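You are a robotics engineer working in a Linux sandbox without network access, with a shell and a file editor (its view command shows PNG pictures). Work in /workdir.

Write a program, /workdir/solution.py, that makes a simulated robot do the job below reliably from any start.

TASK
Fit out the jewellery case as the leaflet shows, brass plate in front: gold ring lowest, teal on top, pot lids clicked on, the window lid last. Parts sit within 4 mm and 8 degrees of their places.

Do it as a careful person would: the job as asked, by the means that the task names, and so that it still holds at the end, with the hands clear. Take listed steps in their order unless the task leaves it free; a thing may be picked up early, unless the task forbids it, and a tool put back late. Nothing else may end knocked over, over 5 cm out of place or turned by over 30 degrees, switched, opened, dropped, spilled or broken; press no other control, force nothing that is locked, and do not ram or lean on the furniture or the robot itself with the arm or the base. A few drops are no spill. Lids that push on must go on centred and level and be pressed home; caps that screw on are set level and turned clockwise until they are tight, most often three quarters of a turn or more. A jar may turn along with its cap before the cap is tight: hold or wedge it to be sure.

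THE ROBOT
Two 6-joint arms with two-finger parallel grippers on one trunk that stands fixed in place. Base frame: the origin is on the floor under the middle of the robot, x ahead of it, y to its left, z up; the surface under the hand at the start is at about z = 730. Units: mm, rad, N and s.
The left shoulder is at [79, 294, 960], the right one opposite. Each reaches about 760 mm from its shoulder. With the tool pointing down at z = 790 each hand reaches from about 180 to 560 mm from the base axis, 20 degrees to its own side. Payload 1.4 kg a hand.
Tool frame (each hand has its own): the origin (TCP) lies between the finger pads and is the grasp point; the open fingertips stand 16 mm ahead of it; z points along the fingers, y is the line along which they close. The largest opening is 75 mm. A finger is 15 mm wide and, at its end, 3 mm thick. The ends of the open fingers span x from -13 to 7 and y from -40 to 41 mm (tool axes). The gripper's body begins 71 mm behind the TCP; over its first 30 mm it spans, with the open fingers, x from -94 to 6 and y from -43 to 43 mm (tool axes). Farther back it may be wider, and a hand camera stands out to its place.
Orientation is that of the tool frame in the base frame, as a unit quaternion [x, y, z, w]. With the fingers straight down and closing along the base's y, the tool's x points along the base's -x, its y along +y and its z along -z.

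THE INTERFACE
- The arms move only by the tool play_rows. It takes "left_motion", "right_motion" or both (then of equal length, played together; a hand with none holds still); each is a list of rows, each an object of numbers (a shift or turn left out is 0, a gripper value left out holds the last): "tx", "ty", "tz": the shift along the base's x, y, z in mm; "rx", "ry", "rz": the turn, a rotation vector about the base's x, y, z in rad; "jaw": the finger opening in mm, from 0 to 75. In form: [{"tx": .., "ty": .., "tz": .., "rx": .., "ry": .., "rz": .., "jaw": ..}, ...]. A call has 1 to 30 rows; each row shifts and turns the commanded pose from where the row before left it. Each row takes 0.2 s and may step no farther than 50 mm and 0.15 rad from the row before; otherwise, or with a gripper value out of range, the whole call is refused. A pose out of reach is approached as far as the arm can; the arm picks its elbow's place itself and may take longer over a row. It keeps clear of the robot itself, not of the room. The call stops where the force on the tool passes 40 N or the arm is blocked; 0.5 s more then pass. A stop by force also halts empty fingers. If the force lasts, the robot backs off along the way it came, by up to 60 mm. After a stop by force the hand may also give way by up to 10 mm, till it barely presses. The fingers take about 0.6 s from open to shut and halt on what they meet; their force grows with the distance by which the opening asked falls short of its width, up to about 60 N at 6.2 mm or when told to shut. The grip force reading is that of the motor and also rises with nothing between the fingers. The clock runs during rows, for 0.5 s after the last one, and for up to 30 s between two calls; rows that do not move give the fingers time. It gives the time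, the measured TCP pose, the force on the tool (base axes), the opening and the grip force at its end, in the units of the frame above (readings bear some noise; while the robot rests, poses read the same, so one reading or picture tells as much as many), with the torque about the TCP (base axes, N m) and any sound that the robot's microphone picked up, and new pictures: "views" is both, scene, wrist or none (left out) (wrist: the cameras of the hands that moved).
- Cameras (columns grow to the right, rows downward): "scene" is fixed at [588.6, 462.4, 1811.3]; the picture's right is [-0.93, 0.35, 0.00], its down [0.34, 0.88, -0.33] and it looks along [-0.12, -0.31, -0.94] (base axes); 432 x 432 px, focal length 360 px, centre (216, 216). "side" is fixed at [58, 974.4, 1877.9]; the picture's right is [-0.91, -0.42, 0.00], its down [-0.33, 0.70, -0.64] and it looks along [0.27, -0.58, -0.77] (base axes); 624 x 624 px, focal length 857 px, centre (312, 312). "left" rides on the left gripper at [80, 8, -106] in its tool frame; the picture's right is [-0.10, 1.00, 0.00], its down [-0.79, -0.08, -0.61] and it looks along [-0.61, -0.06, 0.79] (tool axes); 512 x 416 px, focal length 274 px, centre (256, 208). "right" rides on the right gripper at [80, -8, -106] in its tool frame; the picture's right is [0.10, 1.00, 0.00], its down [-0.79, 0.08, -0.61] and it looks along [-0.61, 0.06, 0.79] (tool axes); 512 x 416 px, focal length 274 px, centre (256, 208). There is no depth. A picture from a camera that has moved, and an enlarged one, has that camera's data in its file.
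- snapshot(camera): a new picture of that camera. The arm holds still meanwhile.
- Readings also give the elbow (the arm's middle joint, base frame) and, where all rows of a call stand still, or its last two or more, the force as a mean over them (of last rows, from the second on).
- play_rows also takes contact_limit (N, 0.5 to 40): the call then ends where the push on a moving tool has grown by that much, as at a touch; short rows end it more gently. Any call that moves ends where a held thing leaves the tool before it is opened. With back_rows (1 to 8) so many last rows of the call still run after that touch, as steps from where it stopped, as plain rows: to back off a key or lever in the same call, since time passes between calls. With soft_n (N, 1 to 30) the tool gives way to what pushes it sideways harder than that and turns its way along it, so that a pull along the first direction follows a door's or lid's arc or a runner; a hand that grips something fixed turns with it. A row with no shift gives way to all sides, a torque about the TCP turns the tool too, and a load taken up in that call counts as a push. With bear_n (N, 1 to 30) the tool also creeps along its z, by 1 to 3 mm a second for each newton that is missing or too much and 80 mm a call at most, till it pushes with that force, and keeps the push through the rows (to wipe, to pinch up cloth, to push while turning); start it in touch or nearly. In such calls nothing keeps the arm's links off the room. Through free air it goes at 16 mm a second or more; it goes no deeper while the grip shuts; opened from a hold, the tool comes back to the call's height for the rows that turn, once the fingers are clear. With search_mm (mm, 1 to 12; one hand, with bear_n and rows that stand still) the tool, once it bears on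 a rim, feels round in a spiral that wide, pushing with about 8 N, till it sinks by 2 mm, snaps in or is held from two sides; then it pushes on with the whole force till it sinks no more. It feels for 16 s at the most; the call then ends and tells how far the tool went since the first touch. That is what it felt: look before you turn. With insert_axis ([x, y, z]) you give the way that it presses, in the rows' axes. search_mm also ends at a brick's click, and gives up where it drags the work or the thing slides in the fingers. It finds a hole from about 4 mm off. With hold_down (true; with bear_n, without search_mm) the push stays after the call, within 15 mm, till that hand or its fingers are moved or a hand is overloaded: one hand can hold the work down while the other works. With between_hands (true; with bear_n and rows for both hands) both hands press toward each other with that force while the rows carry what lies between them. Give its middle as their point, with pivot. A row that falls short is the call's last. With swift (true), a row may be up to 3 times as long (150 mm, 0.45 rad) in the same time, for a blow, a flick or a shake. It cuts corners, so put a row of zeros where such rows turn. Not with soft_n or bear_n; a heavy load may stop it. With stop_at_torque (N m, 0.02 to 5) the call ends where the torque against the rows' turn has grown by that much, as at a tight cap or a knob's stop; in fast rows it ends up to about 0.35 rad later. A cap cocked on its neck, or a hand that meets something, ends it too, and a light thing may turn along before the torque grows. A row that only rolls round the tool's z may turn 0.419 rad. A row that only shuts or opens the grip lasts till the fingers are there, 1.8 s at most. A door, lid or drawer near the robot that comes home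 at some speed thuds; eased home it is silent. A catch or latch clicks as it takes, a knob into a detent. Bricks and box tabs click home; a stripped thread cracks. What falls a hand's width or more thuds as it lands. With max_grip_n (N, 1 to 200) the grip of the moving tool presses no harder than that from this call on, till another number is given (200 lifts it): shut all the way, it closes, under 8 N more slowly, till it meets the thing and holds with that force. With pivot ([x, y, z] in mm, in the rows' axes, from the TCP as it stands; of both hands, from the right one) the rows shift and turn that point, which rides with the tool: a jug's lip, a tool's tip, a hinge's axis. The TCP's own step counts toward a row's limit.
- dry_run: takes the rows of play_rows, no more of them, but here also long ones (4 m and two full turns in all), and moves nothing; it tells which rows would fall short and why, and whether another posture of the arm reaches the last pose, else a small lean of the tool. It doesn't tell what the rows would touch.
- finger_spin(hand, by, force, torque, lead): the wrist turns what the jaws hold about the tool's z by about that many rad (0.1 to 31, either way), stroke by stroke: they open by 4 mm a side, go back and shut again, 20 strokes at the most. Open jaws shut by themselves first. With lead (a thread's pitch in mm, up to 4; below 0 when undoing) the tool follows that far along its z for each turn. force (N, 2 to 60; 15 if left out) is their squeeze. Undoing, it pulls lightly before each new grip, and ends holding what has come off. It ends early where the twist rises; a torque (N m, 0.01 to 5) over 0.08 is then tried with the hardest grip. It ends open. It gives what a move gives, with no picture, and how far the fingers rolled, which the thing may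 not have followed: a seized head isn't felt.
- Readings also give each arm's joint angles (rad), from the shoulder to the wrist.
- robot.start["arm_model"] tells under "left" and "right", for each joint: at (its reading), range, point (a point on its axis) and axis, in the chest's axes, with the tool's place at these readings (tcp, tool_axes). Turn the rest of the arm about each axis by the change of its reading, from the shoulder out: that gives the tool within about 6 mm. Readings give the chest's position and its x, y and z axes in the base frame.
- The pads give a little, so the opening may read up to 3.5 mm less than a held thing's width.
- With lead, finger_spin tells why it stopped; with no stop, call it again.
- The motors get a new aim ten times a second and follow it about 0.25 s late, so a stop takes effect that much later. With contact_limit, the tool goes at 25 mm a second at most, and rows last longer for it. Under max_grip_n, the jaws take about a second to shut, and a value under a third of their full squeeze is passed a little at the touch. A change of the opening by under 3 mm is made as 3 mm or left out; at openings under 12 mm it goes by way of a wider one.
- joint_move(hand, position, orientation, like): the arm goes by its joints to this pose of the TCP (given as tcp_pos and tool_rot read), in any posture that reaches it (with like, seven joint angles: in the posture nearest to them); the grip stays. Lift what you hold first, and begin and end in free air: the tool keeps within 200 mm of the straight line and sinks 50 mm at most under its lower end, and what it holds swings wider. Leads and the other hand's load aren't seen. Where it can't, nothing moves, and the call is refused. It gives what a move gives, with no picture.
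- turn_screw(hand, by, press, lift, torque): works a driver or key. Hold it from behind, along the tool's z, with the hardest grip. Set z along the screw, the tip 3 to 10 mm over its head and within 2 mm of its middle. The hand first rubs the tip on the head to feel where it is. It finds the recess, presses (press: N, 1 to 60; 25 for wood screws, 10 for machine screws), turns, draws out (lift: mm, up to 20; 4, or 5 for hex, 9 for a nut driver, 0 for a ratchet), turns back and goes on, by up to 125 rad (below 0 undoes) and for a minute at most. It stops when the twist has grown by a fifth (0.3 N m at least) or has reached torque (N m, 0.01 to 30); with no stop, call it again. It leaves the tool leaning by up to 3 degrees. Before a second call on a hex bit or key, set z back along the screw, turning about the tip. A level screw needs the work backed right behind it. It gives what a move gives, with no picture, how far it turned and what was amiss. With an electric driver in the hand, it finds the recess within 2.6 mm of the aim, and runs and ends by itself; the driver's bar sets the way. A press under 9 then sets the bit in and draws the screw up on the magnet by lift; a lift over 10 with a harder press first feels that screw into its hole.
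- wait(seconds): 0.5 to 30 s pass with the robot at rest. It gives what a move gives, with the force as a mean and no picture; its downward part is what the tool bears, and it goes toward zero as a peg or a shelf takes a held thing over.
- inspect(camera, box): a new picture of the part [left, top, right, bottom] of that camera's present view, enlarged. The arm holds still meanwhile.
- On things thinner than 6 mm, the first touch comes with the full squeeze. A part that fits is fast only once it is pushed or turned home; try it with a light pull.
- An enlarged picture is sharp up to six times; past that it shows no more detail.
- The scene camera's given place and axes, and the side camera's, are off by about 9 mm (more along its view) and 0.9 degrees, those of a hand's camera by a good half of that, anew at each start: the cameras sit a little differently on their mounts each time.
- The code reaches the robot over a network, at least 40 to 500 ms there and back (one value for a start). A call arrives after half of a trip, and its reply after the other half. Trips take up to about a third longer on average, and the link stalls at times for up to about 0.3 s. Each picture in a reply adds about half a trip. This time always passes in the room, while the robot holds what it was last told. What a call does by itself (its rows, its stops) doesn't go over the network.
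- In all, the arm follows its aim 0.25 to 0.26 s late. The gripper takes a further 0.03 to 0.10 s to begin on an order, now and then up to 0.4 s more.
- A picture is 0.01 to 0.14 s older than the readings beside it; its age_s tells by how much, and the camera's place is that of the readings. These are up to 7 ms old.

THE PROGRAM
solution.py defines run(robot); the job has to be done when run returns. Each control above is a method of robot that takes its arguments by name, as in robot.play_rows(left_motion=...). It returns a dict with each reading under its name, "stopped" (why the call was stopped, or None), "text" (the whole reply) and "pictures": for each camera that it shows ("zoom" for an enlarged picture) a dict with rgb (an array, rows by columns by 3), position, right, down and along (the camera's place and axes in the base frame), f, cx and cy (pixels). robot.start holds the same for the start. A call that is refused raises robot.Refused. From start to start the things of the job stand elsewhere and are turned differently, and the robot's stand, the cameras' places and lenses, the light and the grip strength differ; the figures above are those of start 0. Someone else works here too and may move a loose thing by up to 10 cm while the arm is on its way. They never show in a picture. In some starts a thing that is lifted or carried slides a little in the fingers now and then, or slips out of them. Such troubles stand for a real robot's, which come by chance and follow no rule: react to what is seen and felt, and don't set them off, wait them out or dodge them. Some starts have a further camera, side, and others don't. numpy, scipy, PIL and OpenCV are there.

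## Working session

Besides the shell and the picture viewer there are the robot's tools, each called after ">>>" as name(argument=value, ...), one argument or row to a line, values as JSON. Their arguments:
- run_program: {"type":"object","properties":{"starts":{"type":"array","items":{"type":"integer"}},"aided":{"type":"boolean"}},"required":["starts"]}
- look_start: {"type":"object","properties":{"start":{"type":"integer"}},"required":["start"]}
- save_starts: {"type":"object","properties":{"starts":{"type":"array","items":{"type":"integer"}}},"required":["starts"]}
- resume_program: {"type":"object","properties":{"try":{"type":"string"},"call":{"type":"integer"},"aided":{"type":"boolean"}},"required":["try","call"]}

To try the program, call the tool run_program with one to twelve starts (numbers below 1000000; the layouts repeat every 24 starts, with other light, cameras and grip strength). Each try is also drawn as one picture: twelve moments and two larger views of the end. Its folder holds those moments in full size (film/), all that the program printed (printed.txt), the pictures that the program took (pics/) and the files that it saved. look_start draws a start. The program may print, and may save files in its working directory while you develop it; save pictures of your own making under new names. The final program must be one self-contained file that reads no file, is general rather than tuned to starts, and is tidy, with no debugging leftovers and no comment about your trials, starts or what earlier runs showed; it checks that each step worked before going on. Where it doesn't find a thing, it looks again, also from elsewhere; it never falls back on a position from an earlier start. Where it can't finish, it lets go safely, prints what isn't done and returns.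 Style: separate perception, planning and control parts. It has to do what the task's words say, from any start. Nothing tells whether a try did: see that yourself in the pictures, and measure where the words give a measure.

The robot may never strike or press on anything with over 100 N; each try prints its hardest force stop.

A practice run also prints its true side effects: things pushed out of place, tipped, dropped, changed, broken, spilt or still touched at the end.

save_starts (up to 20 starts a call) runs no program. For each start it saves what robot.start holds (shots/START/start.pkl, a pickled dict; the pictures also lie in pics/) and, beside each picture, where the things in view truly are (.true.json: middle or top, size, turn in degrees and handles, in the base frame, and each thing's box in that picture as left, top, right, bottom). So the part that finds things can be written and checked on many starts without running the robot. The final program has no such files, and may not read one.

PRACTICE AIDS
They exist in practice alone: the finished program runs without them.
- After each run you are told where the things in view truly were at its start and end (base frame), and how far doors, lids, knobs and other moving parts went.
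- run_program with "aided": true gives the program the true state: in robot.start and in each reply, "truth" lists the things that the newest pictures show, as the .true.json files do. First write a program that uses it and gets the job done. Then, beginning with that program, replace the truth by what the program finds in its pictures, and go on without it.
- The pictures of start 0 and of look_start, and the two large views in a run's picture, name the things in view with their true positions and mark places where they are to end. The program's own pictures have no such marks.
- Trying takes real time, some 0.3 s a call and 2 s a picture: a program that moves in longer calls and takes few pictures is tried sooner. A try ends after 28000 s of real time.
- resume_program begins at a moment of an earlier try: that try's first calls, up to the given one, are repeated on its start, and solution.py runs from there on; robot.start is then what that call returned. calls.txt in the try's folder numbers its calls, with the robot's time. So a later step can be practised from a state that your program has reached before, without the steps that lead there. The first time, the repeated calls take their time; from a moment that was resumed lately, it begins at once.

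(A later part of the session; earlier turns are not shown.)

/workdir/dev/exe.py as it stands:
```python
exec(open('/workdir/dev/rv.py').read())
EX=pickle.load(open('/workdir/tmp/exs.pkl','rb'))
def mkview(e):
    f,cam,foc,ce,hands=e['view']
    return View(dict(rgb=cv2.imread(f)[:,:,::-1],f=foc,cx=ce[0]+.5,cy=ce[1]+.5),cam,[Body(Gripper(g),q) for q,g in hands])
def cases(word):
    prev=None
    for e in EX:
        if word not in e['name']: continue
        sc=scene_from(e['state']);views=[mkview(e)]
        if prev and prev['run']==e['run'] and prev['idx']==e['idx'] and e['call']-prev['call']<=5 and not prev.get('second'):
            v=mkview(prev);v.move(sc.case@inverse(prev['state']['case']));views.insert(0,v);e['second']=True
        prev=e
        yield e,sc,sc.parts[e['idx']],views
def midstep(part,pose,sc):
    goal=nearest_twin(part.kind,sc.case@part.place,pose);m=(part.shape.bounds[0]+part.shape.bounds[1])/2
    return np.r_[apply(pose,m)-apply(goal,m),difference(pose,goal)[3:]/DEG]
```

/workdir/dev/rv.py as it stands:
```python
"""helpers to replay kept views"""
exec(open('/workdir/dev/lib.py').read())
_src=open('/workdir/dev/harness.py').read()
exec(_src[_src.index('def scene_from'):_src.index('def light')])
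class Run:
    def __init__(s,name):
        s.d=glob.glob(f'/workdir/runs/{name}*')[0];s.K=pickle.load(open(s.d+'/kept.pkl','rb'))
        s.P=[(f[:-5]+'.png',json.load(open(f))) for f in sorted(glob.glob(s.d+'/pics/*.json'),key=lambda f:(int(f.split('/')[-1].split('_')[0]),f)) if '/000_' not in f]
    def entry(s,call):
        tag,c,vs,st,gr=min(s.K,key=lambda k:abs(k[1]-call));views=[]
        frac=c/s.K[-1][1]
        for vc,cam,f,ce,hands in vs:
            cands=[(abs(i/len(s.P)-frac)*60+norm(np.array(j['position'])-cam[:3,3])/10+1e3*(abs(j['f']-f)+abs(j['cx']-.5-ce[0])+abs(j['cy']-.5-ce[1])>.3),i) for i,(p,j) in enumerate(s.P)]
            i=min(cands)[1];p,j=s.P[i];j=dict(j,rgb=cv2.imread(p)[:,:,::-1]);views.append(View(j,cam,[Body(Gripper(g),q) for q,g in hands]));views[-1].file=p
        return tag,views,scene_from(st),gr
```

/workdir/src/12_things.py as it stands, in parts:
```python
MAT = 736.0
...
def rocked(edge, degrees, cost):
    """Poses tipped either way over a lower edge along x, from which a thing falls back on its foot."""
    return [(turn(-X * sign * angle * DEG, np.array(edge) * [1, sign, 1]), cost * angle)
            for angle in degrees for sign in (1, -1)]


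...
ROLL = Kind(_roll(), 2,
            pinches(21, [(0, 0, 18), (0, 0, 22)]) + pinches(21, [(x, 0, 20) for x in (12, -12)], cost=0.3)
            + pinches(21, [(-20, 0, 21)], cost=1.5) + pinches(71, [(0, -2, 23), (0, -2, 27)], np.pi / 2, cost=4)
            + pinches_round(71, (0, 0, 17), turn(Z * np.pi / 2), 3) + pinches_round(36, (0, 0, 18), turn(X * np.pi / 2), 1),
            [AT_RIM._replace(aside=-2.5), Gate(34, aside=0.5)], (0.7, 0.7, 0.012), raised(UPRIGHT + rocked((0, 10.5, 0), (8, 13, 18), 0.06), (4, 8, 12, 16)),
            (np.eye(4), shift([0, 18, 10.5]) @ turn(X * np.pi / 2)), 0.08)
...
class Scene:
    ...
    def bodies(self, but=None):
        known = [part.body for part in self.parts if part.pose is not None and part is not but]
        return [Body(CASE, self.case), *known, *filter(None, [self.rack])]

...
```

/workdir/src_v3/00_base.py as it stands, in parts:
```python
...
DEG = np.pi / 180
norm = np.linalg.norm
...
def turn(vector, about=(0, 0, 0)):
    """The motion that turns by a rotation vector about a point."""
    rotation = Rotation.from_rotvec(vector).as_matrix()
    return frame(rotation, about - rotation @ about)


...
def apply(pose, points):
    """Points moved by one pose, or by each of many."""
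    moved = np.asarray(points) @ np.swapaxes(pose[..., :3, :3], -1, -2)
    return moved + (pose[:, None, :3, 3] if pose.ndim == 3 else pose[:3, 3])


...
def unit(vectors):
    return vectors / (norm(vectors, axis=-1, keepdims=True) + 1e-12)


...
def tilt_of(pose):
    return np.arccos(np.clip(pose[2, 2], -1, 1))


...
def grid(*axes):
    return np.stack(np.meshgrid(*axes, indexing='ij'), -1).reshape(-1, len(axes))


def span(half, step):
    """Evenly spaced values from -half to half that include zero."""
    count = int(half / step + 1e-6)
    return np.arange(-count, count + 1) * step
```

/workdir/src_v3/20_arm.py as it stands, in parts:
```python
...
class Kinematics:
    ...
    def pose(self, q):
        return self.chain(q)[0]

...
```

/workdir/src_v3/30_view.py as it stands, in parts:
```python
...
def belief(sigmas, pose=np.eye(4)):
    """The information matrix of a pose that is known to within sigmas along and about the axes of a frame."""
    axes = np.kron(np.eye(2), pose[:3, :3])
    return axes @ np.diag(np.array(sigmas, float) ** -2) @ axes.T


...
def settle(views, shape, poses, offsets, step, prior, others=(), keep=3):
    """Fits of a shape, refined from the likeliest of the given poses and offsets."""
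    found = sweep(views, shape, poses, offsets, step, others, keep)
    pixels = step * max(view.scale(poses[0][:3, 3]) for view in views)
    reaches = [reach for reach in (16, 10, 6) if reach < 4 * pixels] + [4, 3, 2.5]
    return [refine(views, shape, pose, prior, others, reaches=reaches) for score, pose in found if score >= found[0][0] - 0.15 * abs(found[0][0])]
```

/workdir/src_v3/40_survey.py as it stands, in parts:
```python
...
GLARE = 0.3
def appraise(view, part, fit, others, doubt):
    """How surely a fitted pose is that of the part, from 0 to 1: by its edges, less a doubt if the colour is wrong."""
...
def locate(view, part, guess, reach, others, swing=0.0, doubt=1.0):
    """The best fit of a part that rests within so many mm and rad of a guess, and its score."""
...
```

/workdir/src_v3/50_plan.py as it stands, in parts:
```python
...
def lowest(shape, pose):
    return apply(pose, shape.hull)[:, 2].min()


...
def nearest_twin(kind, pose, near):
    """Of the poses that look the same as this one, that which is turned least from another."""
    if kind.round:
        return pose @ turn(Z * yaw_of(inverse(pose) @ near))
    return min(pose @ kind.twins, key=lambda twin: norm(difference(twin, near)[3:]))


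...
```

```bash
cd /workdir; cat > tmp/t2.py <<'EOF'
exec(open('/workdir/dev/rv.py').read())
FLIP=turn(X*np.pi,18*Z)
ims=[]
for run in '034_start109','034_start111','034_start107','034_start112','034_start97','034_start116','034_start115':
  R=Run(run);n=0
  for k in R.K:
    if k[0] not in('pick ring roll','hover ring roll'): continue
    n+=1
    if n>12: break
    tag,views,sc,gr=R.entry(k[1]);v=views[0]
    c=[p for p in sc.parts if p.kind is ROLL and not p.inside]
    if not c: continue
    tool=v.hands[0].pose
    p=min(c,key=lambda p:norm((apply(p.pose,18*Z)-tool[:3,3])[:2]))
    oth=sc.bodies(but=p)
    a=locate(v,p,p.pose,4,oth,.05,GLARE);b=locate(v,p,p.pose@FLIP,4,oth,.05,GLARE)
    way=unit(v.camera[:3,3]-apply(p.pose,18*Z))@p.pose[:3,:3]
    print(run[4:],k[1],k[0][:5],'tilt %3.0f'%(tilt_of(p.pose)/DEG),'%.2f %.2f'%(a[0],b[0]),'d %+.2f'%(b[0]-a[0]),a[1].count,b[1].count,'way',way.round(1), 'dz %.1f %.1f'%(lowest(p.shape,a[1].pose)-MAT,lowest(p.shape,b[1].pose)-MAT))
EOF
python3 tmp/t2.py
```

```text
start109 348 hover tilt  10 0.79 0.79 d -0.00 109 98 way [-0.4 -0.1  0.9] dz -10.1 -8.0
start109 351 pick  tilt  11 0.66 0.69 d +0.02 168 155 way [-0.5 -0.1  0.8] dz -9.9 -8.7
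start109 375 hover tilt   2 0.72 0.65 d -0.06 96 93 way [-0.7  0.   0.7] dz -0.9 -1.3
start109 378 pick  tilt   1 0.72 0.62 d -0.10 145 133 way [-0.8  0.1  0.6] dz -0.3 -4.1
start109 436 hover tilt  89 0.71 0.66 d -0.05 113 107 way [-0.5  0.9  0.1] dz -16.7 -15.8
start109 437 hover tilt  88 0.71 0.65 d -0.06 113 106 way [-0.5  0.8  0.1] dz -16.8 -14.1
start109 440 pick  tilt  88 0.71 0.52 d -0.18 159 149 way [-0.8  0.6  0.1] dz -12.3 -5.7
start109 466 hover tilt  88 0.83 0.80 d -0.03 81 82 way [ 0.1 -1.  -0. ] dz -4.8 -5.4
start109 469 pick  tilt  87 0.73 0.72 d -0.01 127 127 way [ 0.1 -1.  -0. ] dz -6.6 -6.0
start109 495 hover tilt   1 0.73 0.68 d -0.05 102 90 way [-0.6  0.1  0.8] dz -2.7 -0.2
start109 498 pick  tilt   1 0.75 0.66 d -0.09 158 148 way [-0.8  0.1  0.6] dz -2.0 -5.2
start109 623 hover tilt   2 0.17 0.19 d +0.02 110 108 way [-0.8 -0.1  0.6] dz 3.5 4.7
start111 293 hover tilt  90 0.80 0.80 d -0.00 85 83 way [-0.1  1.   0. ] dz -5.7 -5.9
start111 296 pick  tilt  90 0.74 0.68 d -0.06 138 128 way [-0.1  1.   0. ] dz -8.1 -9.0
start111 322 hover tilt  10 0.61 0.75 d +0.13 114 112 way [-0.5 -0.1  0.9] dz -3.2 1.2
start111 323 hover tilt   6 0.65 0.71 d +0.06 96 94 way [-0.5  0.   0.9] dz -2.3 2.0
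start111 326 pick  tilt   9 0.45 0.61 d +0.17 147 136 way [-0.6 -0.   0.8] dz 0.2 0.8
start107 284 hover tilt   2 0.74 0.61 d -0.13 102 97 way [-0.7  0.   0.7] dz -2.2 -4.2
start107 287 pick  tilt   1 0.74 0.61 d -0.12 139 130 way [-0.8  0.1  0.6] dz -4.0 -7.3
start107 344 hover tilt   1 0.70 0.66 d -0.05 107 93 way [-0.7  0.1  0.8] dz -8.1 -7.0
start107 345 hover tilt   1 0.62 0.69 d +0.07 96 96 way [-0.6  0.   0.8] dz -7.0 -6.0
start107 348 pick  tilt   1 0.66 0.63 d -0.03 173 149 way [-0.7  0.1  0.7] dz -7.9 -9.0
start107 394 hover tilt   1 0.73 0.69 d -0.04 106 99 way [-0.6 -0.   0.8] dz -8.0 -8.3
start107 397 pick  tilt   2 0.72 0.67 d -0.05 153 137 way [-0.8 -0.1  0.6] dz -8.1 -12.2
start107 420 hover tilt   1 0.70 0.65 d -0.05 98 90 way [-0.6  0.   0.8] dz -5.9 -4.7
start107 423 pick  tilt   3 0.73 0.62 d -0.11 158 137 way [-0.7  0.1  0.7] dz -8.0 -11.7
start112 305 hover tilt   2 0.76 0.71 d -0.05 100 92 way [-0.7 -0.1  0.7] dz -5.0 -8.0
start112 308 pick  tilt   1 0.76 0.58 d -0.18 137 133 way [-0.8 -0.1  0.5] dz -4.6 -8.0
start112 366 hover tilt   2 0.82 0.59 d -0.23 94 90 way [-0.8  0.1  0.6] dz -3.5 -3.8
start112 369 hover tilt   1 0.78 0.75 d -0.03 107 100 way [-0.5 -0.   0.9] dz -7.2 -6.9
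start112 372 pick  tilt   2 0.70 0.70 d -0.01 168 151 way [-0.7 -0.1  0.7] dz -7.7 -9.6
start112 398 hover tilt   1 0.77 0.74 d -0.02 91 84 way [ 0.4 -0.   0.9] dz -2.8 -2.7
start112 401 pick  tilt   1 0.59 0.66 d +0.06 140 127 way [ 0.5 -0.   0.9] dz -4.1 -6.1
start112 489 hover tilt   2 0.82 0.68 d -0.14 91 86 way [-0.8 -0.1  0.6] dz -10.8 -12.1
start112 490 hover tilt   1 0.82 0.65 d -0.16 93 88 way [-0.8 -0.1  0.6] dz -14.5 -13.4
start112 493 pick  tilt   1 0.72 0.47 d -0.25 131 132 way [-0.9 -0.1  0.4] dz -10.3 -14.5
start112 519 hover tilt   1 0.74 0.76 d +0.02 92 86 way [0.4 0.  0.9] dz -2.6 -3.2
start112 522 pick  tilt   1 0.59 0.67 d +0.08 139 128 way [ 0.5 -0.   0.9] dz -3.7 -5.5
start97 331 hover tilt   1 0.74 0.57 d -0.17 109 93 way [-0.9 -0.1  0.5] dz -3.7 -4.7
start97 332 hover tilt   1 0.59 0.51 d -0.07 98 88 way [-0.9 -0.1  0.5] dz -6.8 -5.5
start97 335 pick  tilt   1 0.63 0.46 d -0.17 122 115 way [-1.  -0.1  0.3] dz -3.4 -6.9
start97 388 hover tilt   4 0.68 0.60 d -0.08 105 94 way [-0.7 -0.1  0.7] dz -4.2 -2.3
start97 391 pick  tilt   4 0.57 0.59 d +0.02 154 134 way [-0.8 -0.1  0.5] dz -4.3 -7.6
start97 413 hover tilt   2 0.76 0.61 d -0.15 108 100 way [-0.7  0.   0.8] dz -4.5 -5.7
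start97 414 hover tilt   2 0.76 0.61 d -0.15 108 100 way [-0.6  0.   0.8] dz -6.0 -6.4
start97 417 pick  tilt   2 0.75 0.56 d -0.19 147 134 way [-0.8  0.   0.6] dz -4.2 -9.0
start97 465 hover tilt   7 0.75 0.55 d -0.20 94 88 way [-0.9 -0.1  0.5] dz -9.8 -11.3
start97 466 hover tilt   7 0.71 0.59 d -0.12 97 90 way [-0.9 -0.   0.5] dz -10.3 -13.2
start97 469 pick  tilt   6 0.73 0.49 d -0.25 137 122 way [-0.9 -0.1  0.3] dz -10.2 -13.9
start97 492 hover tilt   2 0.77 0.62 d -0.15 110 98 way [-0.7  0.   0.8] dz -4.7 -4.2
start116 280 hover tilt   1 0.82 0.65 d -0.17 100 94 way [-0.6  0.1  0.8] dz -2.3 -1.8
start116 283 pick  tilt   1 0.78 0.70 d -0.08 156 151 way [-0.8  0.1  0.6] dz -0.2 -3.3
start116 414 hover tilt   1 0.74 0.52 d -0.22 116 145 way [0.  0.8 0.6] dz -11.9 -13.4
start116 417 pick  tilt   2 0.61 0.36 d -0.24 148 172 way [-0.   0.9  0.3] dz -12.8 -12.1
start116 440 hover tilt   0 0.81 0.67 d -0.14 93 87 way [-0.7  0.1  0.8] dz -5.4 -5.8
start116 441 hover tilt   1 0.82 0.70 d -0.12 98 94 way [-0.7  0.   0.8] dz -4.5 -3.4
start116 444 pick  tilt   1 0.63 0.57 d -0.06 188 177 way [-0.8  0.1  0.6] dz -4.1 -7.8
start116 502 hover tilt   1 0.78 0.56 d -0.22 98 96 way [-0.8  0.   0.6] dz -5.6 -5.8
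start116 503 hover tilt   2 0.80 0.49 d -0.30 92 88 way [-0.8 -0.   0.5] dz -5.7 -7.9
start116 506 pick  tilt   1 0.70 0.38 d -0.32 116 105 way [-0.9 -0.   0.3] dz -5.7 -2.8
start116 531 hover tilt   1 0.80 0.70 d -0.11 102 94 way [-0.7  0.1  0.7] dz -5.0 -4.9
start116 534 pick  tilt   3 0.66 0.57 d -0.09 181 148 way [-0.8  0.1  0.6] dz -4.4 -5.3
start115 339 hover tilt   2 0.77 0.65 d -0.12 116 95 way [-0.8 -0.1  0.6] dz -3.9 -1.9
start115 340 hover tilt   2 0.77 0.63 d -0.14 116 98 way [-0.8 -0.1  0.6] dz -5.1 -2.5
start115 343 pick  tilt   1 0.71 0.60 d -0.10 159 140 way [-0.9 -0.1  0.4] dz -2.9 -5.4
start115 365 hover tilt   1 0.79 0.61 d -0.18 94 90 way [-0.8  0.1  0.7] dz -1.8 -4.4
start115 368 pick  tilt   1 0.63 0.58 d -0.06 160 142 way [-0.8  0.1  0.5] dz -1.0 -4.0
start115 491 hover tilt   2 0.80 0.66 d -0.14 97 93 way [-0.8 -0.1  0.6] dz -4.3 -5.8
start115 494 pick  tilt   1 0.70 0.58 d -0.12 150 132 way [-0.9 -0.1  0.4] dz -3.5 -6.5
start115 522 hover tilt   1 0.77 0.62 d -0.16 98 96 way [-0.8  0.1  0.7] dz -1.3 -0.2
start115 525 pick  tilt   2 0.64 0.54 d -0.11 154 145 way [-0.8  0.1  0.5] dz -0.9 -4.1
start115 584 hover tilt  10 0.79 0.54 d -0.25 104 118 way [-0.9  0.2  0.3] dz -10.5 -10.9
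start115 587 pick  tilt  10 0.71 0.47 d -0.25 119 121 way [-1.   0.3  0.1] dz -9.4 -9.9
start115 615 hover tilt   1 0.10 0.09 d -0.01 106 93 way [-0.8  0.1  0.7] dz -1.2 5.8
```

```bash
cd /workdir; cat > tmp/t3.py <<'EOF'
exec(open('/workdir/dev/exe.py').read())
def fit_seated2(views, part, place, others):
    def fits(poses, reach, heights, step, prior, penalty):
        found = settle(views, part.shape, poses, grid(span(reach, step), span(reach, step), heights), step, prior, others)
        return [(np.mean([appraise(view, part, fit, others, GLARE) for view in views]) - penalty, fit,penalty) for fit in found]
    def turned(pose, reach):
        return [pose @ turn(Z * yaw) for yaw in span(0.02 * reach * (not part.kind.round), 2.5 / part.kind.radius)]
    standing_prior = belief([6, 6, 0.7, 0.02, 0.02, 0.1])
    results = fits(turned(place, 4), 4, [0], 1.0, standing_prior, 0)
    if part.kind is ROLL:
        for pose, _ in rocked((0, 10.5, 0), [18], 0):
            results += fits([place @ pose], 4, [0], 1.0, belief([6, 6, 1, 0.08, 0.08, 0.05]), 0.07)
    lean = 0.03 if part.kind.round else 0.1
    results += fits(turned(part.pose,4), 4, [0,3], 1.0, belief([6, 6, 3, lean, lean, 0.1]), 0.12)
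    results += fits(turned(part.pose,14), 14, np.arange(0, 37, 3), 1.5, belief([6, 6, 3, lean, lean, 0.1]), 0.121)
    return results
word=sys.argv[1]
for e,sc,p,views in cases(word):
    place=nearest_twin(p.kind,sc.case@p.place,p.pose)
    t=time.time();rs=fit_seated2(views,p,place,sc.bodies(but=p))
    out=''
    for pen in (0,.07,.12,.121):
        c=[r for r in rs if r[2]==pen]
        if c:
            s,f,_=max(c,key=lambda r:r[0]);out+=' |%s%2.0f'%('*' if s==max(r[0] for r in rs) else ' ',100*(s+pen))
            if pen==0 or s==max(r[0] for r in rs): out+=' '+' '.join('%.1f'%v for v in midstep(p,f.pose,sc))
    print(e['run'][4:].replace('start',''),e['call'],e['idx'],len(views),out,flush=True)
EOF
time python3 tmp/t3.py roll
```

```text
107 343 4 1  |*74 1.3 0.1 -0.6 -0.1 1.5 0.2 | 54 | 73 | 72
107 392 5 1  |*74 0.7 -0.6 -0.2 0.0 0.6 0.7 | 57 | 75 | 74
107 476 6 1  |*69 -1.2 0.6 -0.3 -0.1 0.3 2.9 | 42 | 69 | 70
107 477 4 1  |*46 -0.1 3.3 0.9 0.8 0.6 0.1 | 34 | 50 | 52
107 479 4 2  | 47 1.9 0.1 -0.3 0.0 0.1 2.9 |*61 2.5 1.7 2.5 -16.3 1.0 -0.2 | 53 | 51
107 480 4 1  | 42 1.9 -0.1 -0.1 -0.0 0.1 1.4 |*66 3.1 1.4 2.3 -17.9 -0.8 0.4 | 42 | 37
107 482 4 2  |*51 1.4 3.1 0.4 -1.0 -0.3 0.1 | 49 | 51 | 40
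107 486 4 1  | 46 1.2 2.7 0.1 -0.9 -0.1 1.6 | 48 |*62 -1.4 2.7 7.5 5.4 0.8 0.0 | 59
107 488 4 2  | 42 1.4 -0.1 0.7 -0.3 -0.7 2.7 |*56 1.5 0.1 1.4 -21.9 0.2 0.3 | 42 | 47
107 492 4 1  | 40 1.9 0.0 -0.3 -0.0 -0.2 1.1 |*71 3.3 1.4 2.4 -17.7 -3.3 1.2 | 38 | 37
107 494 4 2  | 38 1.8 0.2 0.1 -0.0 0.6 2.2 |*62 2.6 1.4 2.2 -17.2 0.0 0.3 | 42 | 41
107 498 4 1  | 36 0.6 2.4 -0.4 -0.4 0.5 2.6 | 44 | 44 |*51 1.2 -0.9 16.2 6.7 5.1 3.0
107 500 4 2  | 45 0.9 3.0 -0.2 0.2 -1.1 0.7 |*61 2.9 1.0 1.7 -18.2 -1.4 0.5 | 35 | 41
107 502 5 1  |*67 1.9 -1.8 -0.2 0.1 -0.6 3.5 | 52 | 67 | 66
109 431 4 1  |*70 1.4 0.0 -1.1 0.1 0.2 0.1 | 18 | 73 | 75
109 434 4 2  |*60 0.9 0.7 -0.1 1.5 0.6 0.5 | 28 | 58 | 58
109 551 5 1  |*75 1.0 -0.3 -0.1 0.8 1.2 0.7 | 57 | 75 | 76
109 701 7 1  | 49 -1.0 0.6 -0.3 0.8 -0.7 -1.0 | 34 |*62 1.4 0.9 -5.0 0.8 -5.9 -0.3 | 61
109 704 7 2  |*61 0.3 -0.2 -0.0 1.9 0.3 0.3 | 47 | 58 | 53
109 705 4 1  |*78 0.7 1.7 -0.2 0.0 0.5 2.4 | 71 | 73 | 78
109 708 4 2  |*71 0.8 1.6 -0.5 -0.0 0.4 2.4 | 47 | 64 | 64
109 710 5 1  |*71 0.5 -1.3 -1.0 -0.8 0.1 3.4 | 56 | 74 | 75
112 362 5 1  |*69 0.3 -0.2 0.3 1.3 -0.3 -1.0 | 48 | 69 | 68
112 487 6 1  |*71 2.5 -0.1 -1.2 0.1 -0.3 0.6 | 56 | 74 | 78
112 570 7 1  |*61 -1.3 0.4 -1.4 -0.3 0.3 -0.8 | 53 | 61 | 59
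112 572 7 2  |*59 -0.8 0.4 -0.9 0.3 0.6 -0.7 | 42 | 61 | 56
112 573 5 1  |*71 2.4 0.2 -0.0 -0.0 -0.1 -0.4 | 42 | 75 | 66
112 575 5 2  |*66 1.2 -0.1 -0.7 -0.2 1.1 -0.8 | 34 | 63 | 64
112 576 6 1  |*77 1.2 -0.2 -1.1 0.5 1.6 0.2 | 63 | 80 | 80
112 991 5 1  | 59 2.0 0.1 -1.1 -0.2 -0.5 -0.5 | 55 |*76 4.1 1.3 5.9 5.1 -2.5 -0.1 | 72
112 993 5 2  |*64 2.2 0.0 -0.4 -0.2 0.0 -0.4 | 40 | 47 | 47
112 995 6 1  |*48 2.1 -0.3 -1.0 0.3 -0.5 1.0 | 38 | 57 | 57
112 996 7 1  |*66 -1.2 1.0 -0.4 -0.0 0.2 -0.1 | 32 | 71 | 70
112 998 7 2  |*58 -1.3 0.6 -1.1 -0.1 0.4 -1.0 | 36 | 62 | 63
113 331 3 1  | 48 1.5 -4.8 1.0 1.3 -1.1 -0.4 |*56 -0.1 -2.2 3.5 16.4 2.3 -1.4 | 50 | 50
113 333 3 2  | 42 1.4 -5.0 1.3 -0.3 -1.1 -0.6 |*58 0.7 -2.3 4.0 15.0 -1.8 -0.3 | 50 | 49
113 337 3 1  |  0 0.8 5.9 0.3 0.0 -0.0 1.4 |*67 1.2 -3.1 2.8 18.3 -0.6 -1.9 | 68 | 67
113 339 3 2  |*61 0.9 -4.6 3.1 0.5 -0.9 -0.6 | 63 | 58 | 58
113 343 3 1  | 55 1.3 -4.8 1.1 -0.4 -1.2 -0.5 |*64 1.2 -2.1 2.8 17.7 -1.7 -0.1 | 54 | 53
113 345 3 2  |*61 0.9 -4.7 3.1 -0.1 -0.9 -0.6 | 63 | 58 | 59
113 349 3 1  | 27 1.0 -5.3 0.3 0.1 0.3 2.0 |*67 1.4 -3.3 2.3 18.2 -1.9 -0.1 | 70 | 69
113 351 3 2  |*57 1.0 -4.7 3.0 -0.0 -0.6 -0.7 | 62 | 53 | 53
113 355 3 1  | 50 1.4 -4.7 0.9 0.6 -1.7 -0.3 |*65 1.2 -2.1 2.8 17.7 -2.2 -0.1 | 50 | 50
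113 357 3 2  | 54 0.9 -4.6 3.1 0.6 -1.1 -0.4 |*64 0.8 -2.0 3.9 17.4 -1.6 -0.2 | 52 | 52
113 361 3 1  |  0 1.0 5.4 0.2 -0.1 0.4 2.0 |*67 1.7 -3.4 2.3 17.2 -2.2 0.3 | 68 | 70
113 363 3 2  | 42 1.0 -4.0 2.2 0.1 0.4 -0.5 |*56 0.6 -1.2 4.9 17.7 -1.2 -0.5 | 47 | 48
113 367 3 1  | 52 1.5 -4.8 0.9 0.2 -1.7 -0.5 |*66 1.4 -2.1 2.5 17.9 -2.4 0.0 | 50 | 53
113 369 3 2  |*54 1.1 -4.7 3.0 0.2 -0.7 -0.7 | 60 | 54 | 53
115 419 4 1  |*64 0.2 0.8 -0.0 1.0 0.2 0.7 | 51 | 67 | 66
115 579 6 1  |*61 0.7 -0.9 -0.1 1.4 0.0 0.7 | 59 | 71 | 72
115 582 6 2  |*54 1.2 -1.4 -0.2 -1.7 0.1 0.6 | 48 | 54 | 54
115 678 7 1  | 57 1.1 -0.4 -1.6 0.4 0.3 0.4 | 50 |*70 -3.2 -1.4 6.4 3.2 0.3 0.6 | 61
115 681 7 2  |*60 1.5 -1.1 -1.0 2.3 -0.7 0.9 | 33 | 54 | 54
115 682 4 1  |*75 0.9 1.7 -0.3 0.1 0.1 2.4 | 71 | 76 | 41
115 683 6 1  |*72 1.0 -3.1 -0.9 0.1 -0.2 3.4 | 48 | 51 | 54
115 686 6 2  |*66 0.4 -2.0 0.7 0.5 -0.1 3.4 | 43 | 67 | 68
115 1458 4 1  |*52 0.3 2.0 -0.1 0.7 0.4 2.9 | 43 | 36 | 45
115 1461 4 2  |*58 0.4 2.0 0.1 0.9 -0.2 2.8 | 37 | 39 | 43
115 1465 6 1  |*72 0.8 -2.6 -0.8 0.1 0.4 3.2 | 57 | 59 | 54
115 1468 6 2  |*51 0.6 -2.2 -0.2 0.1 0.2 3.5 | 47 | 56 | 54
115 1469 7 1  |*65 0.9 -0.4 -0.1 -0.0 -0.8 -0.1 | 45 | 65 | 47
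115 1472 7 2  |*56 0.6 -0.8 0.5 -0.9 -0.1 0.2 | 41 | 55 | 54
116 331 4 1  |*58 -0.7 -0.8 1.2 0.3 -1.2 -0.7 | 40 | 59 | 55
116 336 4 2  |*50 -0.8 -0.6 -0.3 -0.6 -0.4 -0.3 | 30 | 49 | 55
116 496 6 1  |*67 -2.2 -0.5 0.4 -0.3 -0.4 -0.1 | 54 | 63 | 69
116 499 6 2  |*63 -2.1 -0.4 -0.2 -0.6 -0.2 -0.1 | 41 | 57 | 57
116 579 7 1  |*69 -3.8 0.1 1.4 0.2 -1.3 1.4 | 45 | 79 | 77
116 581 7 2  |*52 -2.6 0.1 -0.7 0.2 0.0 1.6 | 41 | 52 | 52
116 582 4 1  |*69 1.2 0.7 -0.3 0.1 -0.0 1.3 | 74 | 75 | 72
116 583 6 1  | 49 -1.3 -0.4 -0.3 -0.0 0.4 -0.2 |*68 -2.5 -0.0 2.7 -16.0 3.1 1.5 | 55 | 56
116 586 6 2  |*58 -1.6 0.7 -0.2 0.8 0.4 3.2 | 56 | 58 | 68
116 1212 4 1  |*64 0.6 0.6 0.5 0.2 0.5 1.3 | 55 | 66 | 67
116 1215 4 2  |*60 0.8 0.6 -0.1 -0.1 0.5 1.3 | 42 | 63 | 65
116 1221 6 1  | 60 -1.7 0.6 -0.5 0.5 0.1 3.2 |*69 0.2 2.4 1.7 -19.2 -6.3 -1.5 | 62 | 52
116 1222 7 1  |*56 -1.8 1.1 -0.2 0.0 0.6 1.7 | 56 | 66 | 66
97 384 5 1  |*59 0.9 -0.2 -0.7 1.1 -0.3 -1.8 | 51 | 57 | 63
97 463 6 1  |*57 0.5 -1.0 0.2 -0.3 1.2 1.0 | 46 | 57 | 57
97 544 7 1  |*67 -1.4 -0.6 -0.6 0.3 -0.5 0.3 | 51 | 70 | 69
97 547 7 2  |*58 -1.5 -0.5 -0.2 0.2 -0.2 0.3 | 43 | 60 | 59
97 548 5 1  |*63 -0.3 1.8 0.2 0.0 -0.4 -2.0 | 27 | 64 | 66
97 550 5 2  |*61 0.2 1.6 0.4 0.1 -0.0 -1.9 | 40 | 62 | 63
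97 552 6 1  |*54 0.5 -1.7 -0.0 0.4 0.7 2.2 | 52 | 53 | 57
97 1009 5 1  | 55 0.6 1.2 0.2 0.0 0.7 -1.4 |*64 -1.5 -4.1 2.4 17.4 0.2 0.2 | 58 | 68
97 1012 5 2  |*56 1.0 1.0 -0.5 -0.4 -0.4 -1.2 | 45 | 53 | 56
97 1014 6 1  |*70 0.8 -1.6 -0.5 -0.0 0.8 2.5 | 34 | 69 | 70
97 1015 7 1  |*57 -1.1 -0.1 0.0 -0.3 -1.3 0.4 | 47 | 56 | 54
97 1018 7 2  |*56 -1.2 -0.2 0.8 -0.0 0.1 0.3 | 32 | 58 | 63
98 331 4 1  |*75 1.0 0.3 -0.4 0.8 0.7 -0.1 | 48 | 77 | 76
98 393 5 1  |*74 -1.3 -0.3 -0.5 0.1 0.1 0.4 | 58 | 77 | 77
98 445 6 1  |*59 0.3 -0.2 -1.0 0.0 1.3 1.4 | 49 | 59 | 58
98 448 6 2  |*59 -0.1 0.1 -0.1 0.2 -0.0 1.6 | 35 | 62 | 58
98 449 4 1  |*60 0.9 3.1 0.4 -0.2 -0.9 -1.0 | 57 | 62 | 63
98 452 4 2  |*56 1.4 3.1 0.2 0.0 0.7 -0.5 | 55 | 61 | 49
98 453 4 1  | 68 1.8 2.9 -0.6 0.5 0.2 -0.5 |*77 0.7 1.1 1.7 -15.3 2.9 -0.6 | 66 | 67
98 456 4 2  |*60 1.0 3.2 0.4 0.3 -0.1 -0.4 | 60 | 59 | 60
98 460 4 1  |*57 0.9 3.2 0.5 0.2 0.4 -0.3 | 58 | 52 | 40
98 463 4 2  |*58 1.3 3.2 0.4 0.1 -0.2 -0.4 | 52 | 57 | 56
98 467 4 1  | 69 1.8 2.9 -0.7 0.5 0.3 -0.5 |*79 0.6 1.2 1.8 -14.5 3.1 -0.7 | 66 | 67
98 470 4 2  |*59 1.0 3.2 0.5 0.4 -0.1 -0.4 | 53 | 59 | 34
98 474 4 1  |*63 0.8 3.4 -0.0 0.2 0.9 0.0 | 49 | 58 | 40
98 477 4 2  |*57 0.8 3.1 0.6 0.3 0.5 -0.4 | 61 | 58 | 59
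real	1m26.059s
user	1m25.378s
sys	0m0.852s
```

```bash
cd /workdir; ls runs/034_start107/; grep -n -i "examine ring roll\|TROUBLE\|plan ring roll\|Stopped" runs/034_start107/out.txt | head -50; grep -i -A30 "truly\|true" runs/034_start107/*.txt | grep -i "roll\|case" | head
```

```text
calls.txt
ck0.pkl
ck1.pkl
ck10.pkl
ck11.pkl
ck12.pkl
ck2.pkl
ck3.pkl
ck4.pkl
ck5.pkl
ck6.pkl
ck7.pkl
ck8.pkl
ck9.pkl
film
film.png
hops.pkl
k
kept.pkl
out.txt
pics
printed.txt
solution.py
299:283|  plan ring roll L w21 o41 s29/32 h0 t13 c3.2
347:343|  examine ring roll left 79 113 [ 0.5 -1.3  0.4 -3.2  2.1  0.2]
349:343|  plan ring roll L w21 o41 s23/25 h0 t13 c1.9
353:344|  plan ring roll L w21 o41 s16/19 h0 t13 c1.7
363:356|  replan ring roll L w21 o41 s18/22 h0 t13 c1.6
400:392|  examine ring roll left 77 114 [-0.7 -2.4  0.9 -3.9  3.6  0.8]
402:392|  plan ring roll R w21 o41 s22/23 halt(494,20)t0 c9.8
419:418|  plan ring roll L w21 o41 s15/15 h16 t0 c6.3
428:435| TROUBLE the case is not where it was
474:476|  examine ring roll left 76 105 [-1.6 -0.8  0.6 -3.1  3.1  3.0]
476:477|  examine ring roll left 51 138 [-2.0  4.3  4.5  3.3  4.3  0.6]
478:479|  examine ring roll left 52 212 [ 0.2  4.4  1.7  2.4 -0.1 -0.0]
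480:480|  examine ring roll left 39 68 [ 1.8  2.1  3.4  1.9 -0.8  1.6]
482:482|  examine ring roll left 49 197 [ 1.6  5.3  1.1  5.1 -1.2  0.7]
483:482| TROUBLE no arm can take the ring roll to its place
485:486|  examine ring roll left 58 142 [-1.4  5.0  8.0  6.4  0.3  0.2]
487:488|  examine ring roll left 52 180 [ 1.6  4.5  0.1  4.6 -0.3  0.1]
488:488| TROUBLE no arm can take the ring roll to its place
490:492|  examine ring roll left 75 50 [ 4.3  5.9  3.1  4.4 -3.0  1.4]
492:494|  examine ring roll left 48 175 [ 2.4  4.5 -0.3  4.5 -1.1  0.4]
493:494| TROUBLE no arm can take the ring roll to its place
495:498|  examine ring roll left 49 145 [ 4.9  1.2 17.3  5.1 -6.7  2.2]
497:500|  examine ring roll left 48 210 [ 1.6  2.9  2.0  6.6 -0.7  2.7]
499:502|  examine ring roll left 70 127 [-0.3 -3.4  1.9 -3.1  1.2  3.6]
501:504|  examine ring roll left 65 210 [-0.5 -3.4  1.5 -3.2 -0.2  3.5]
862:870| TROUBLE the red pot does not go in
1017:1014| TROUBLE the red pot does not go in
```

```bash
cd /workdir; cat dev/ks.py; python3 dev/ks.py 034_start107 476 477 480 492 494 500
```

```text
"""ks.py RUN call...  -> tmp/m.png montage of kept overlays"""
import sys,glob,cv2,numpy as np,os
run=glob.glob('/workdir/runs/'+sys.argv[1]+'*')[0];tiles=[]
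for c in sys.argv[2:]:
    sel=None
    if ':' in c: c,sel=c.split(':')
    im=cv2.imread(f'{run}/k/{int(c):04d}.jpg');t=[im[y:y+416,x:x+512] for y in range(0,im.shape[0],416) for x in range(0,im.shape[1],512)]
    tiles+=t if sel is None else [t[int(sel)]]
cols=min(3,len(tiles)) if len(tiles)!=4 else 2
while len(tiles)%cols: tiles.append(tiles[0]*0)
cv2.imwrite('/workdir/tmp/m.png',np.vstack([np.hstack(tiles[i:i+cols]) for i in range(0,len(tiles),cols)]))
```

```bash
cd /workdir; python3 dev/ks.py 034_start107 476:1 477:1 480:1 492:1 494:1 500:1; ls runs/034_start107/film; cat runs/034_start107/printed.txt | tail -5
```

```text
00_0s.png
01_39s.png
02_117s.png
03_211s.png
04_329s.png
05_457s.png
06_709s.png
07_971s.png
08_1207s.png
09_1411s.png
10_1736s.png
11_2021s.png
dev stop
```

View /workdir/tmp/m.png

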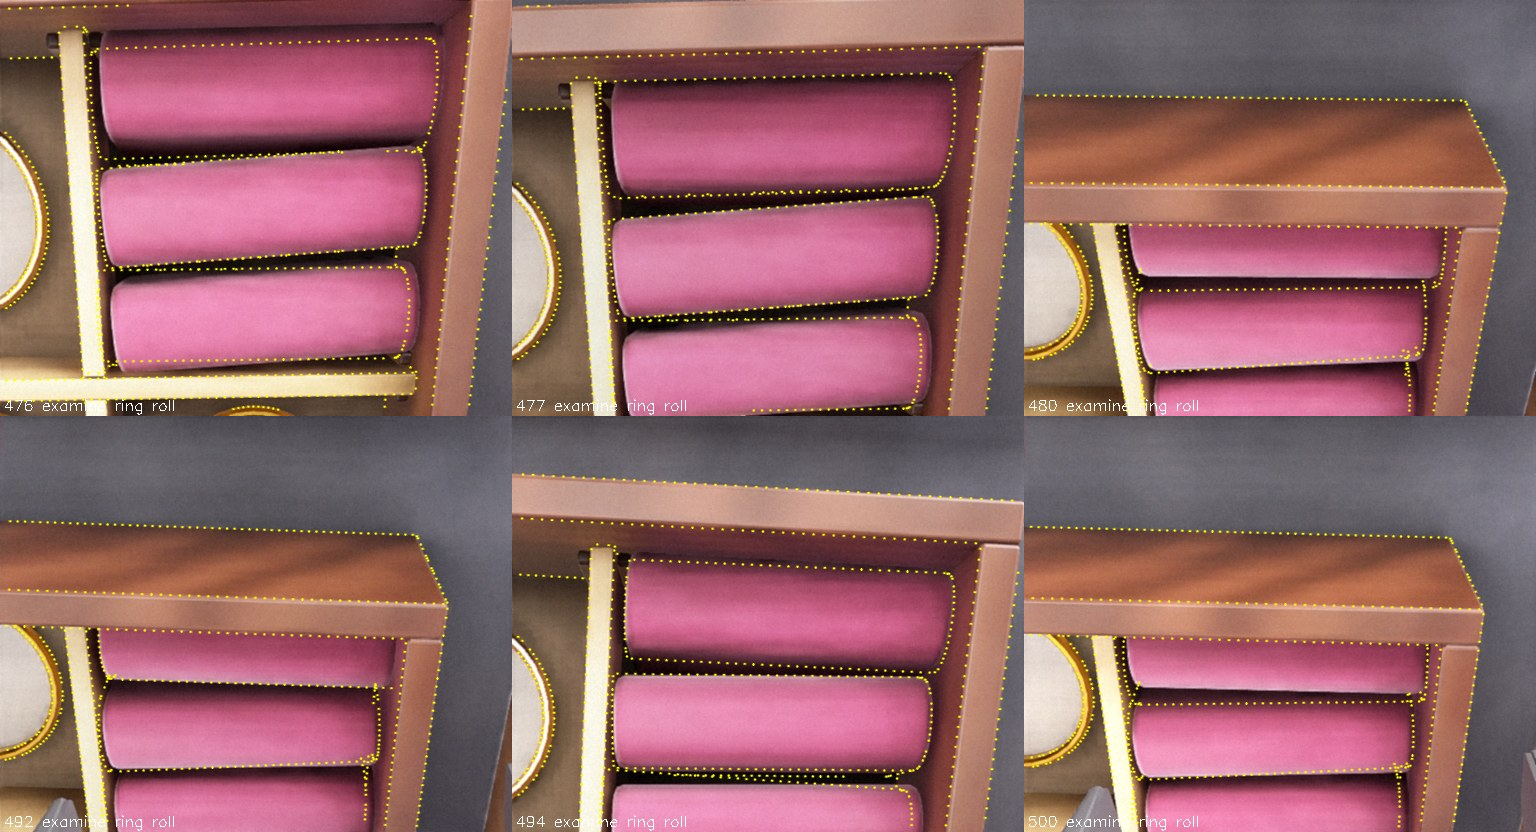

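```bash
cd /workdir; python3 -c "
import cv2
im=cv2.imread('runs/034_start107/film.png');print(im.shape)
h=im.shape[0];cv2.imwrite('tmp/m.png',im[int(h*0.5):])"
```

```text
(1000, 1280, 3)
```

View /workdir/tmp/m.png

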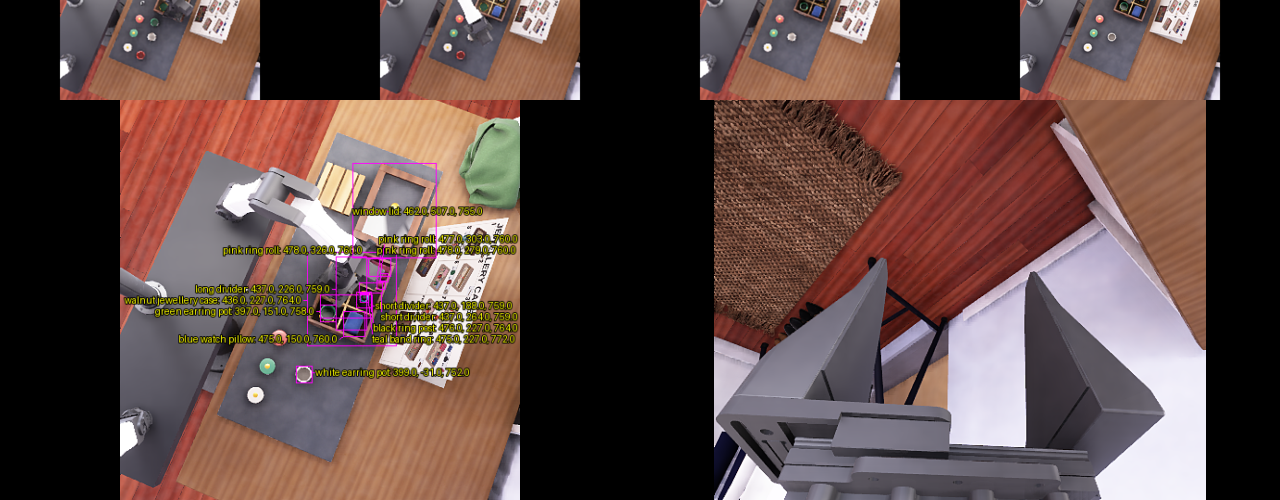

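```bash
cd /workdir; python3 -c "
import cv2
im=cv2.imread('runs/034_start107/film.png')
cv2.imwrite('tmp/m.png',cv2.resize(im[725:850,120:530],None,fx=3.5,fy=3.5,interpolation=cv2.INTER_CUBIC))"
```

```text
(no output)
```

View /workdir/tmp/m.png

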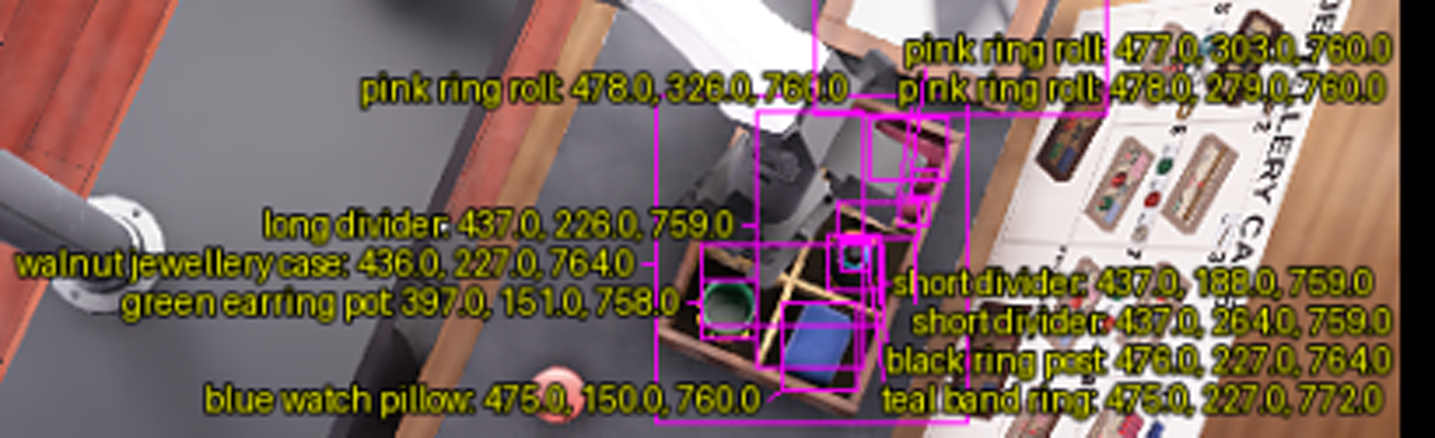

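```bash
cd /workdir; awk '/plan ring roll/{f=1} f' runs/034_start113/out.txt | head -60 | cut -c1-170
```

```text
274|  plan ring roll L w21 o41 s39/40 h0 t13 c3.7
275|   spot ring roll 72 107 [-2.8 -3.0  3.9  2.2 -1.0  0.7]
275|   spot white pot lid 70 118 [-2.8 -3.0  2.8 -1.3  0.1  0.0]
275|  plan ring roll L w21 o41 s37/41 h0 t18 c4.1
276|   spot ring roll 74 104 [-0.2  1.1 -0.9 -0.0  0.7  0.1]
276|   spot white pot lid 69 104 [-0.2  1.4 -1.2  0.1  0.2 -0.2]
279|   spot ring roll 63 129 [-1.2 -0.9  0.4 -0.6 -0.2 -0.3]
279|    trim 0 [-0.8  0.1 -0.6 -5.6  2.0 -2.0]
280|    sink 9.7 [  1.2  -1.2   0.8  -8.3 -10.2  -3.8] 2.6
281|    sink 1.8 [ 0.2 -0.5  1.8 -6.7 -4.9  1.5] 2.0
282|    sink -2.0 [  0.6  -1.0   2.0 -10.0  -7.2   1.5] 1.7
283|   gap 19.8 of 21 27.0
287|   case 70 952 [-0.3  2.3 -1.3  0.5  6.9 -0.9]
287|   load 60 164 [-1.2  0.0 -0.5  3.5 -9.1  0.1] gap 19.8
287|   line up [ -2.0  -0.6 -16.2   2.7  10.3   2.9]
291|    trim 2 [  0.3  -0.2   2.9 -15.0   3.9  -3.6]
293|   case 68 1081 [-0.2 -0.1  2.2 -1.7 -0.4 -2.8]
293|   load 68 162 [ 0.1 -0.1  0.0  1.7  4.5  5.6] gap 19.8
293|   line up [  0.4  -0.1   4.2 -18.8  -2.4  -2.7]
296|    trim 2 [-0.1 -0.1 -0.4  2.2  1.0  2.4]
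297|    sink 14.4 [-1.1  0.2 -2.8  4.7  8.0  2.4] -1.5
298|    sink 8.1 [ 0.8 -0.5  1.8  5.1  9.2  2.5] -1.2
299|    sink 6.5 [-1.2  0.8 -2.9 11.4 19.4  7.0] -1.7
300|    sink -0.0 [ 2.1 -0.5  2.1  9.7 15.5  7.0] -1.0
302|   case 66 1034 [ 0.1  0.9 -1.1  2.9  2.9  0.2]
302|   load 67 163 [ 0.0 -0.0 -0.1  1.5  1.8 -0.4] gap 19.8
302|   GATE ring roll 50 try 0 to 37.2: 38.2 38.2 [ -4.7  -3.8  38.2 -14.1 -16.4  -7.2]
302|   line up [ 5.3  0.2 -1.0 14.1 16.4  7.2]
306|    trim 2 [-0.4 -0.1  0.5 -1.3  3.5  0.5]
307|    sink 28.1 [ 1.3  0.4  0.9  1.7 -7.9 -0.7] 0.0
308|    sink 23.5 [ 0.5 -0.7  0.1 -3.5 -6.5 -6.0] 1.4
309|    sink 21.7 [-1.2 -0.2 -2.7 -3.3 -1.1 -3.4] 1.9
310|    sink 17.4 [-0.1 -0.2 -0.2 -3.9 -8.1 -2.1] 1.7
311|    sink 12.5 [-1.3  0.8  0.4 -0.8 -6.7 -0.1] 0.9
312|    sink 12.2 [-1.1  0.8 -4.2 -0.6 -7.2 -0.7] 3.4
313|    sink 3.9 [  1.0  -0.7   5.3  -6.2 -17.5  -7.6] 1.1
314|    sink 1.0 [ -0.4  -0.2  -1.0  -3.8 -12.7  -8.6] 2.2
316|   case 52 889 [ 0.3  0.3  0.0 -1.5 -5.7 -1.6]
316|   load 63 92 [ 1.6  0.1 -2.1 -0.4 -3.6 -6.6] gap 19.8
316|   GATE ring roll 34 try 0 to 3.2: 4.8 4.8 [-2.2 -3.7  4.8  1.5 13.4 14.3]
316|   line up [  2.2   3.7  -1.6  -1.5 -13.4 -14.3]
320|    trim 2 [ 1.7 -0.4  1.7  5.2 -2.5  1.2]
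321|    sink 2.5 [ 1.6 -0.4 -2.5  5.3 -2.2  1.2] -2.6
322|    sink 1.8 [ 1.5 -0.7 -1.8  3.0  4.4  7.9] -1.7
323|    sink 1.6 [ 1.3 -0.3 -1.6  8.1  7.2  6.2] -1.6
325|   case 55 645 [-1.7 -1.6 -0.6  9.2 15.9 14.7]
325|   load 59 46 [ -1.7   0.0   1.5   1.1 -10.9   2.2] gap 19.8
325|   GATE ring roll 0 try 0 to -1.0: 0.8 0.8 [  3.9   1.4   0.8 -17.1 -32.7 -26.6]
331|   case 70 1246 [  2.5  -0.5   1.1  -1.7 -23.4 -10.8]
331|  examine ring roll left 52 169 [ 1.8 -3.2  2.3  4.1 -1.3 -0.4]
333|   case 60 1231 [ -1.5  -1.1  -1.1 -10.5  19.9  -6.5]
333|  examine ring roll left 52 236 [ 1.1 -3.1  4.2  3.4 -1.5 -0.3]
333| TROUBLE no arm can take the ring roll to its place
337|   case 62 1292 [ 0.8 -0.5 -0.0 -0.6 -6.4  1.8]
337|  examine ring roll left 70 70 [ 1.1 -4.2  2.7  4.0 -0.0 -1.6]
339|   case 71 1150 [-0.3  1.0  1.2  5.6 -9.6  5.2]
339|  examine ring roll left 57 227 [ 1.2 -2.6  4.1  4.6 -1.0 -0.6]
339| TROUBLE no arm can take the ring roll to its place
343|   case 73 1173 [ 0.3  0.7 -0.4  2.3  0.9  0.2]
343|  examine ring roll left 55 156 [ 1.0 -2.9  3.7  4.1 -0.8 -0.5]
```

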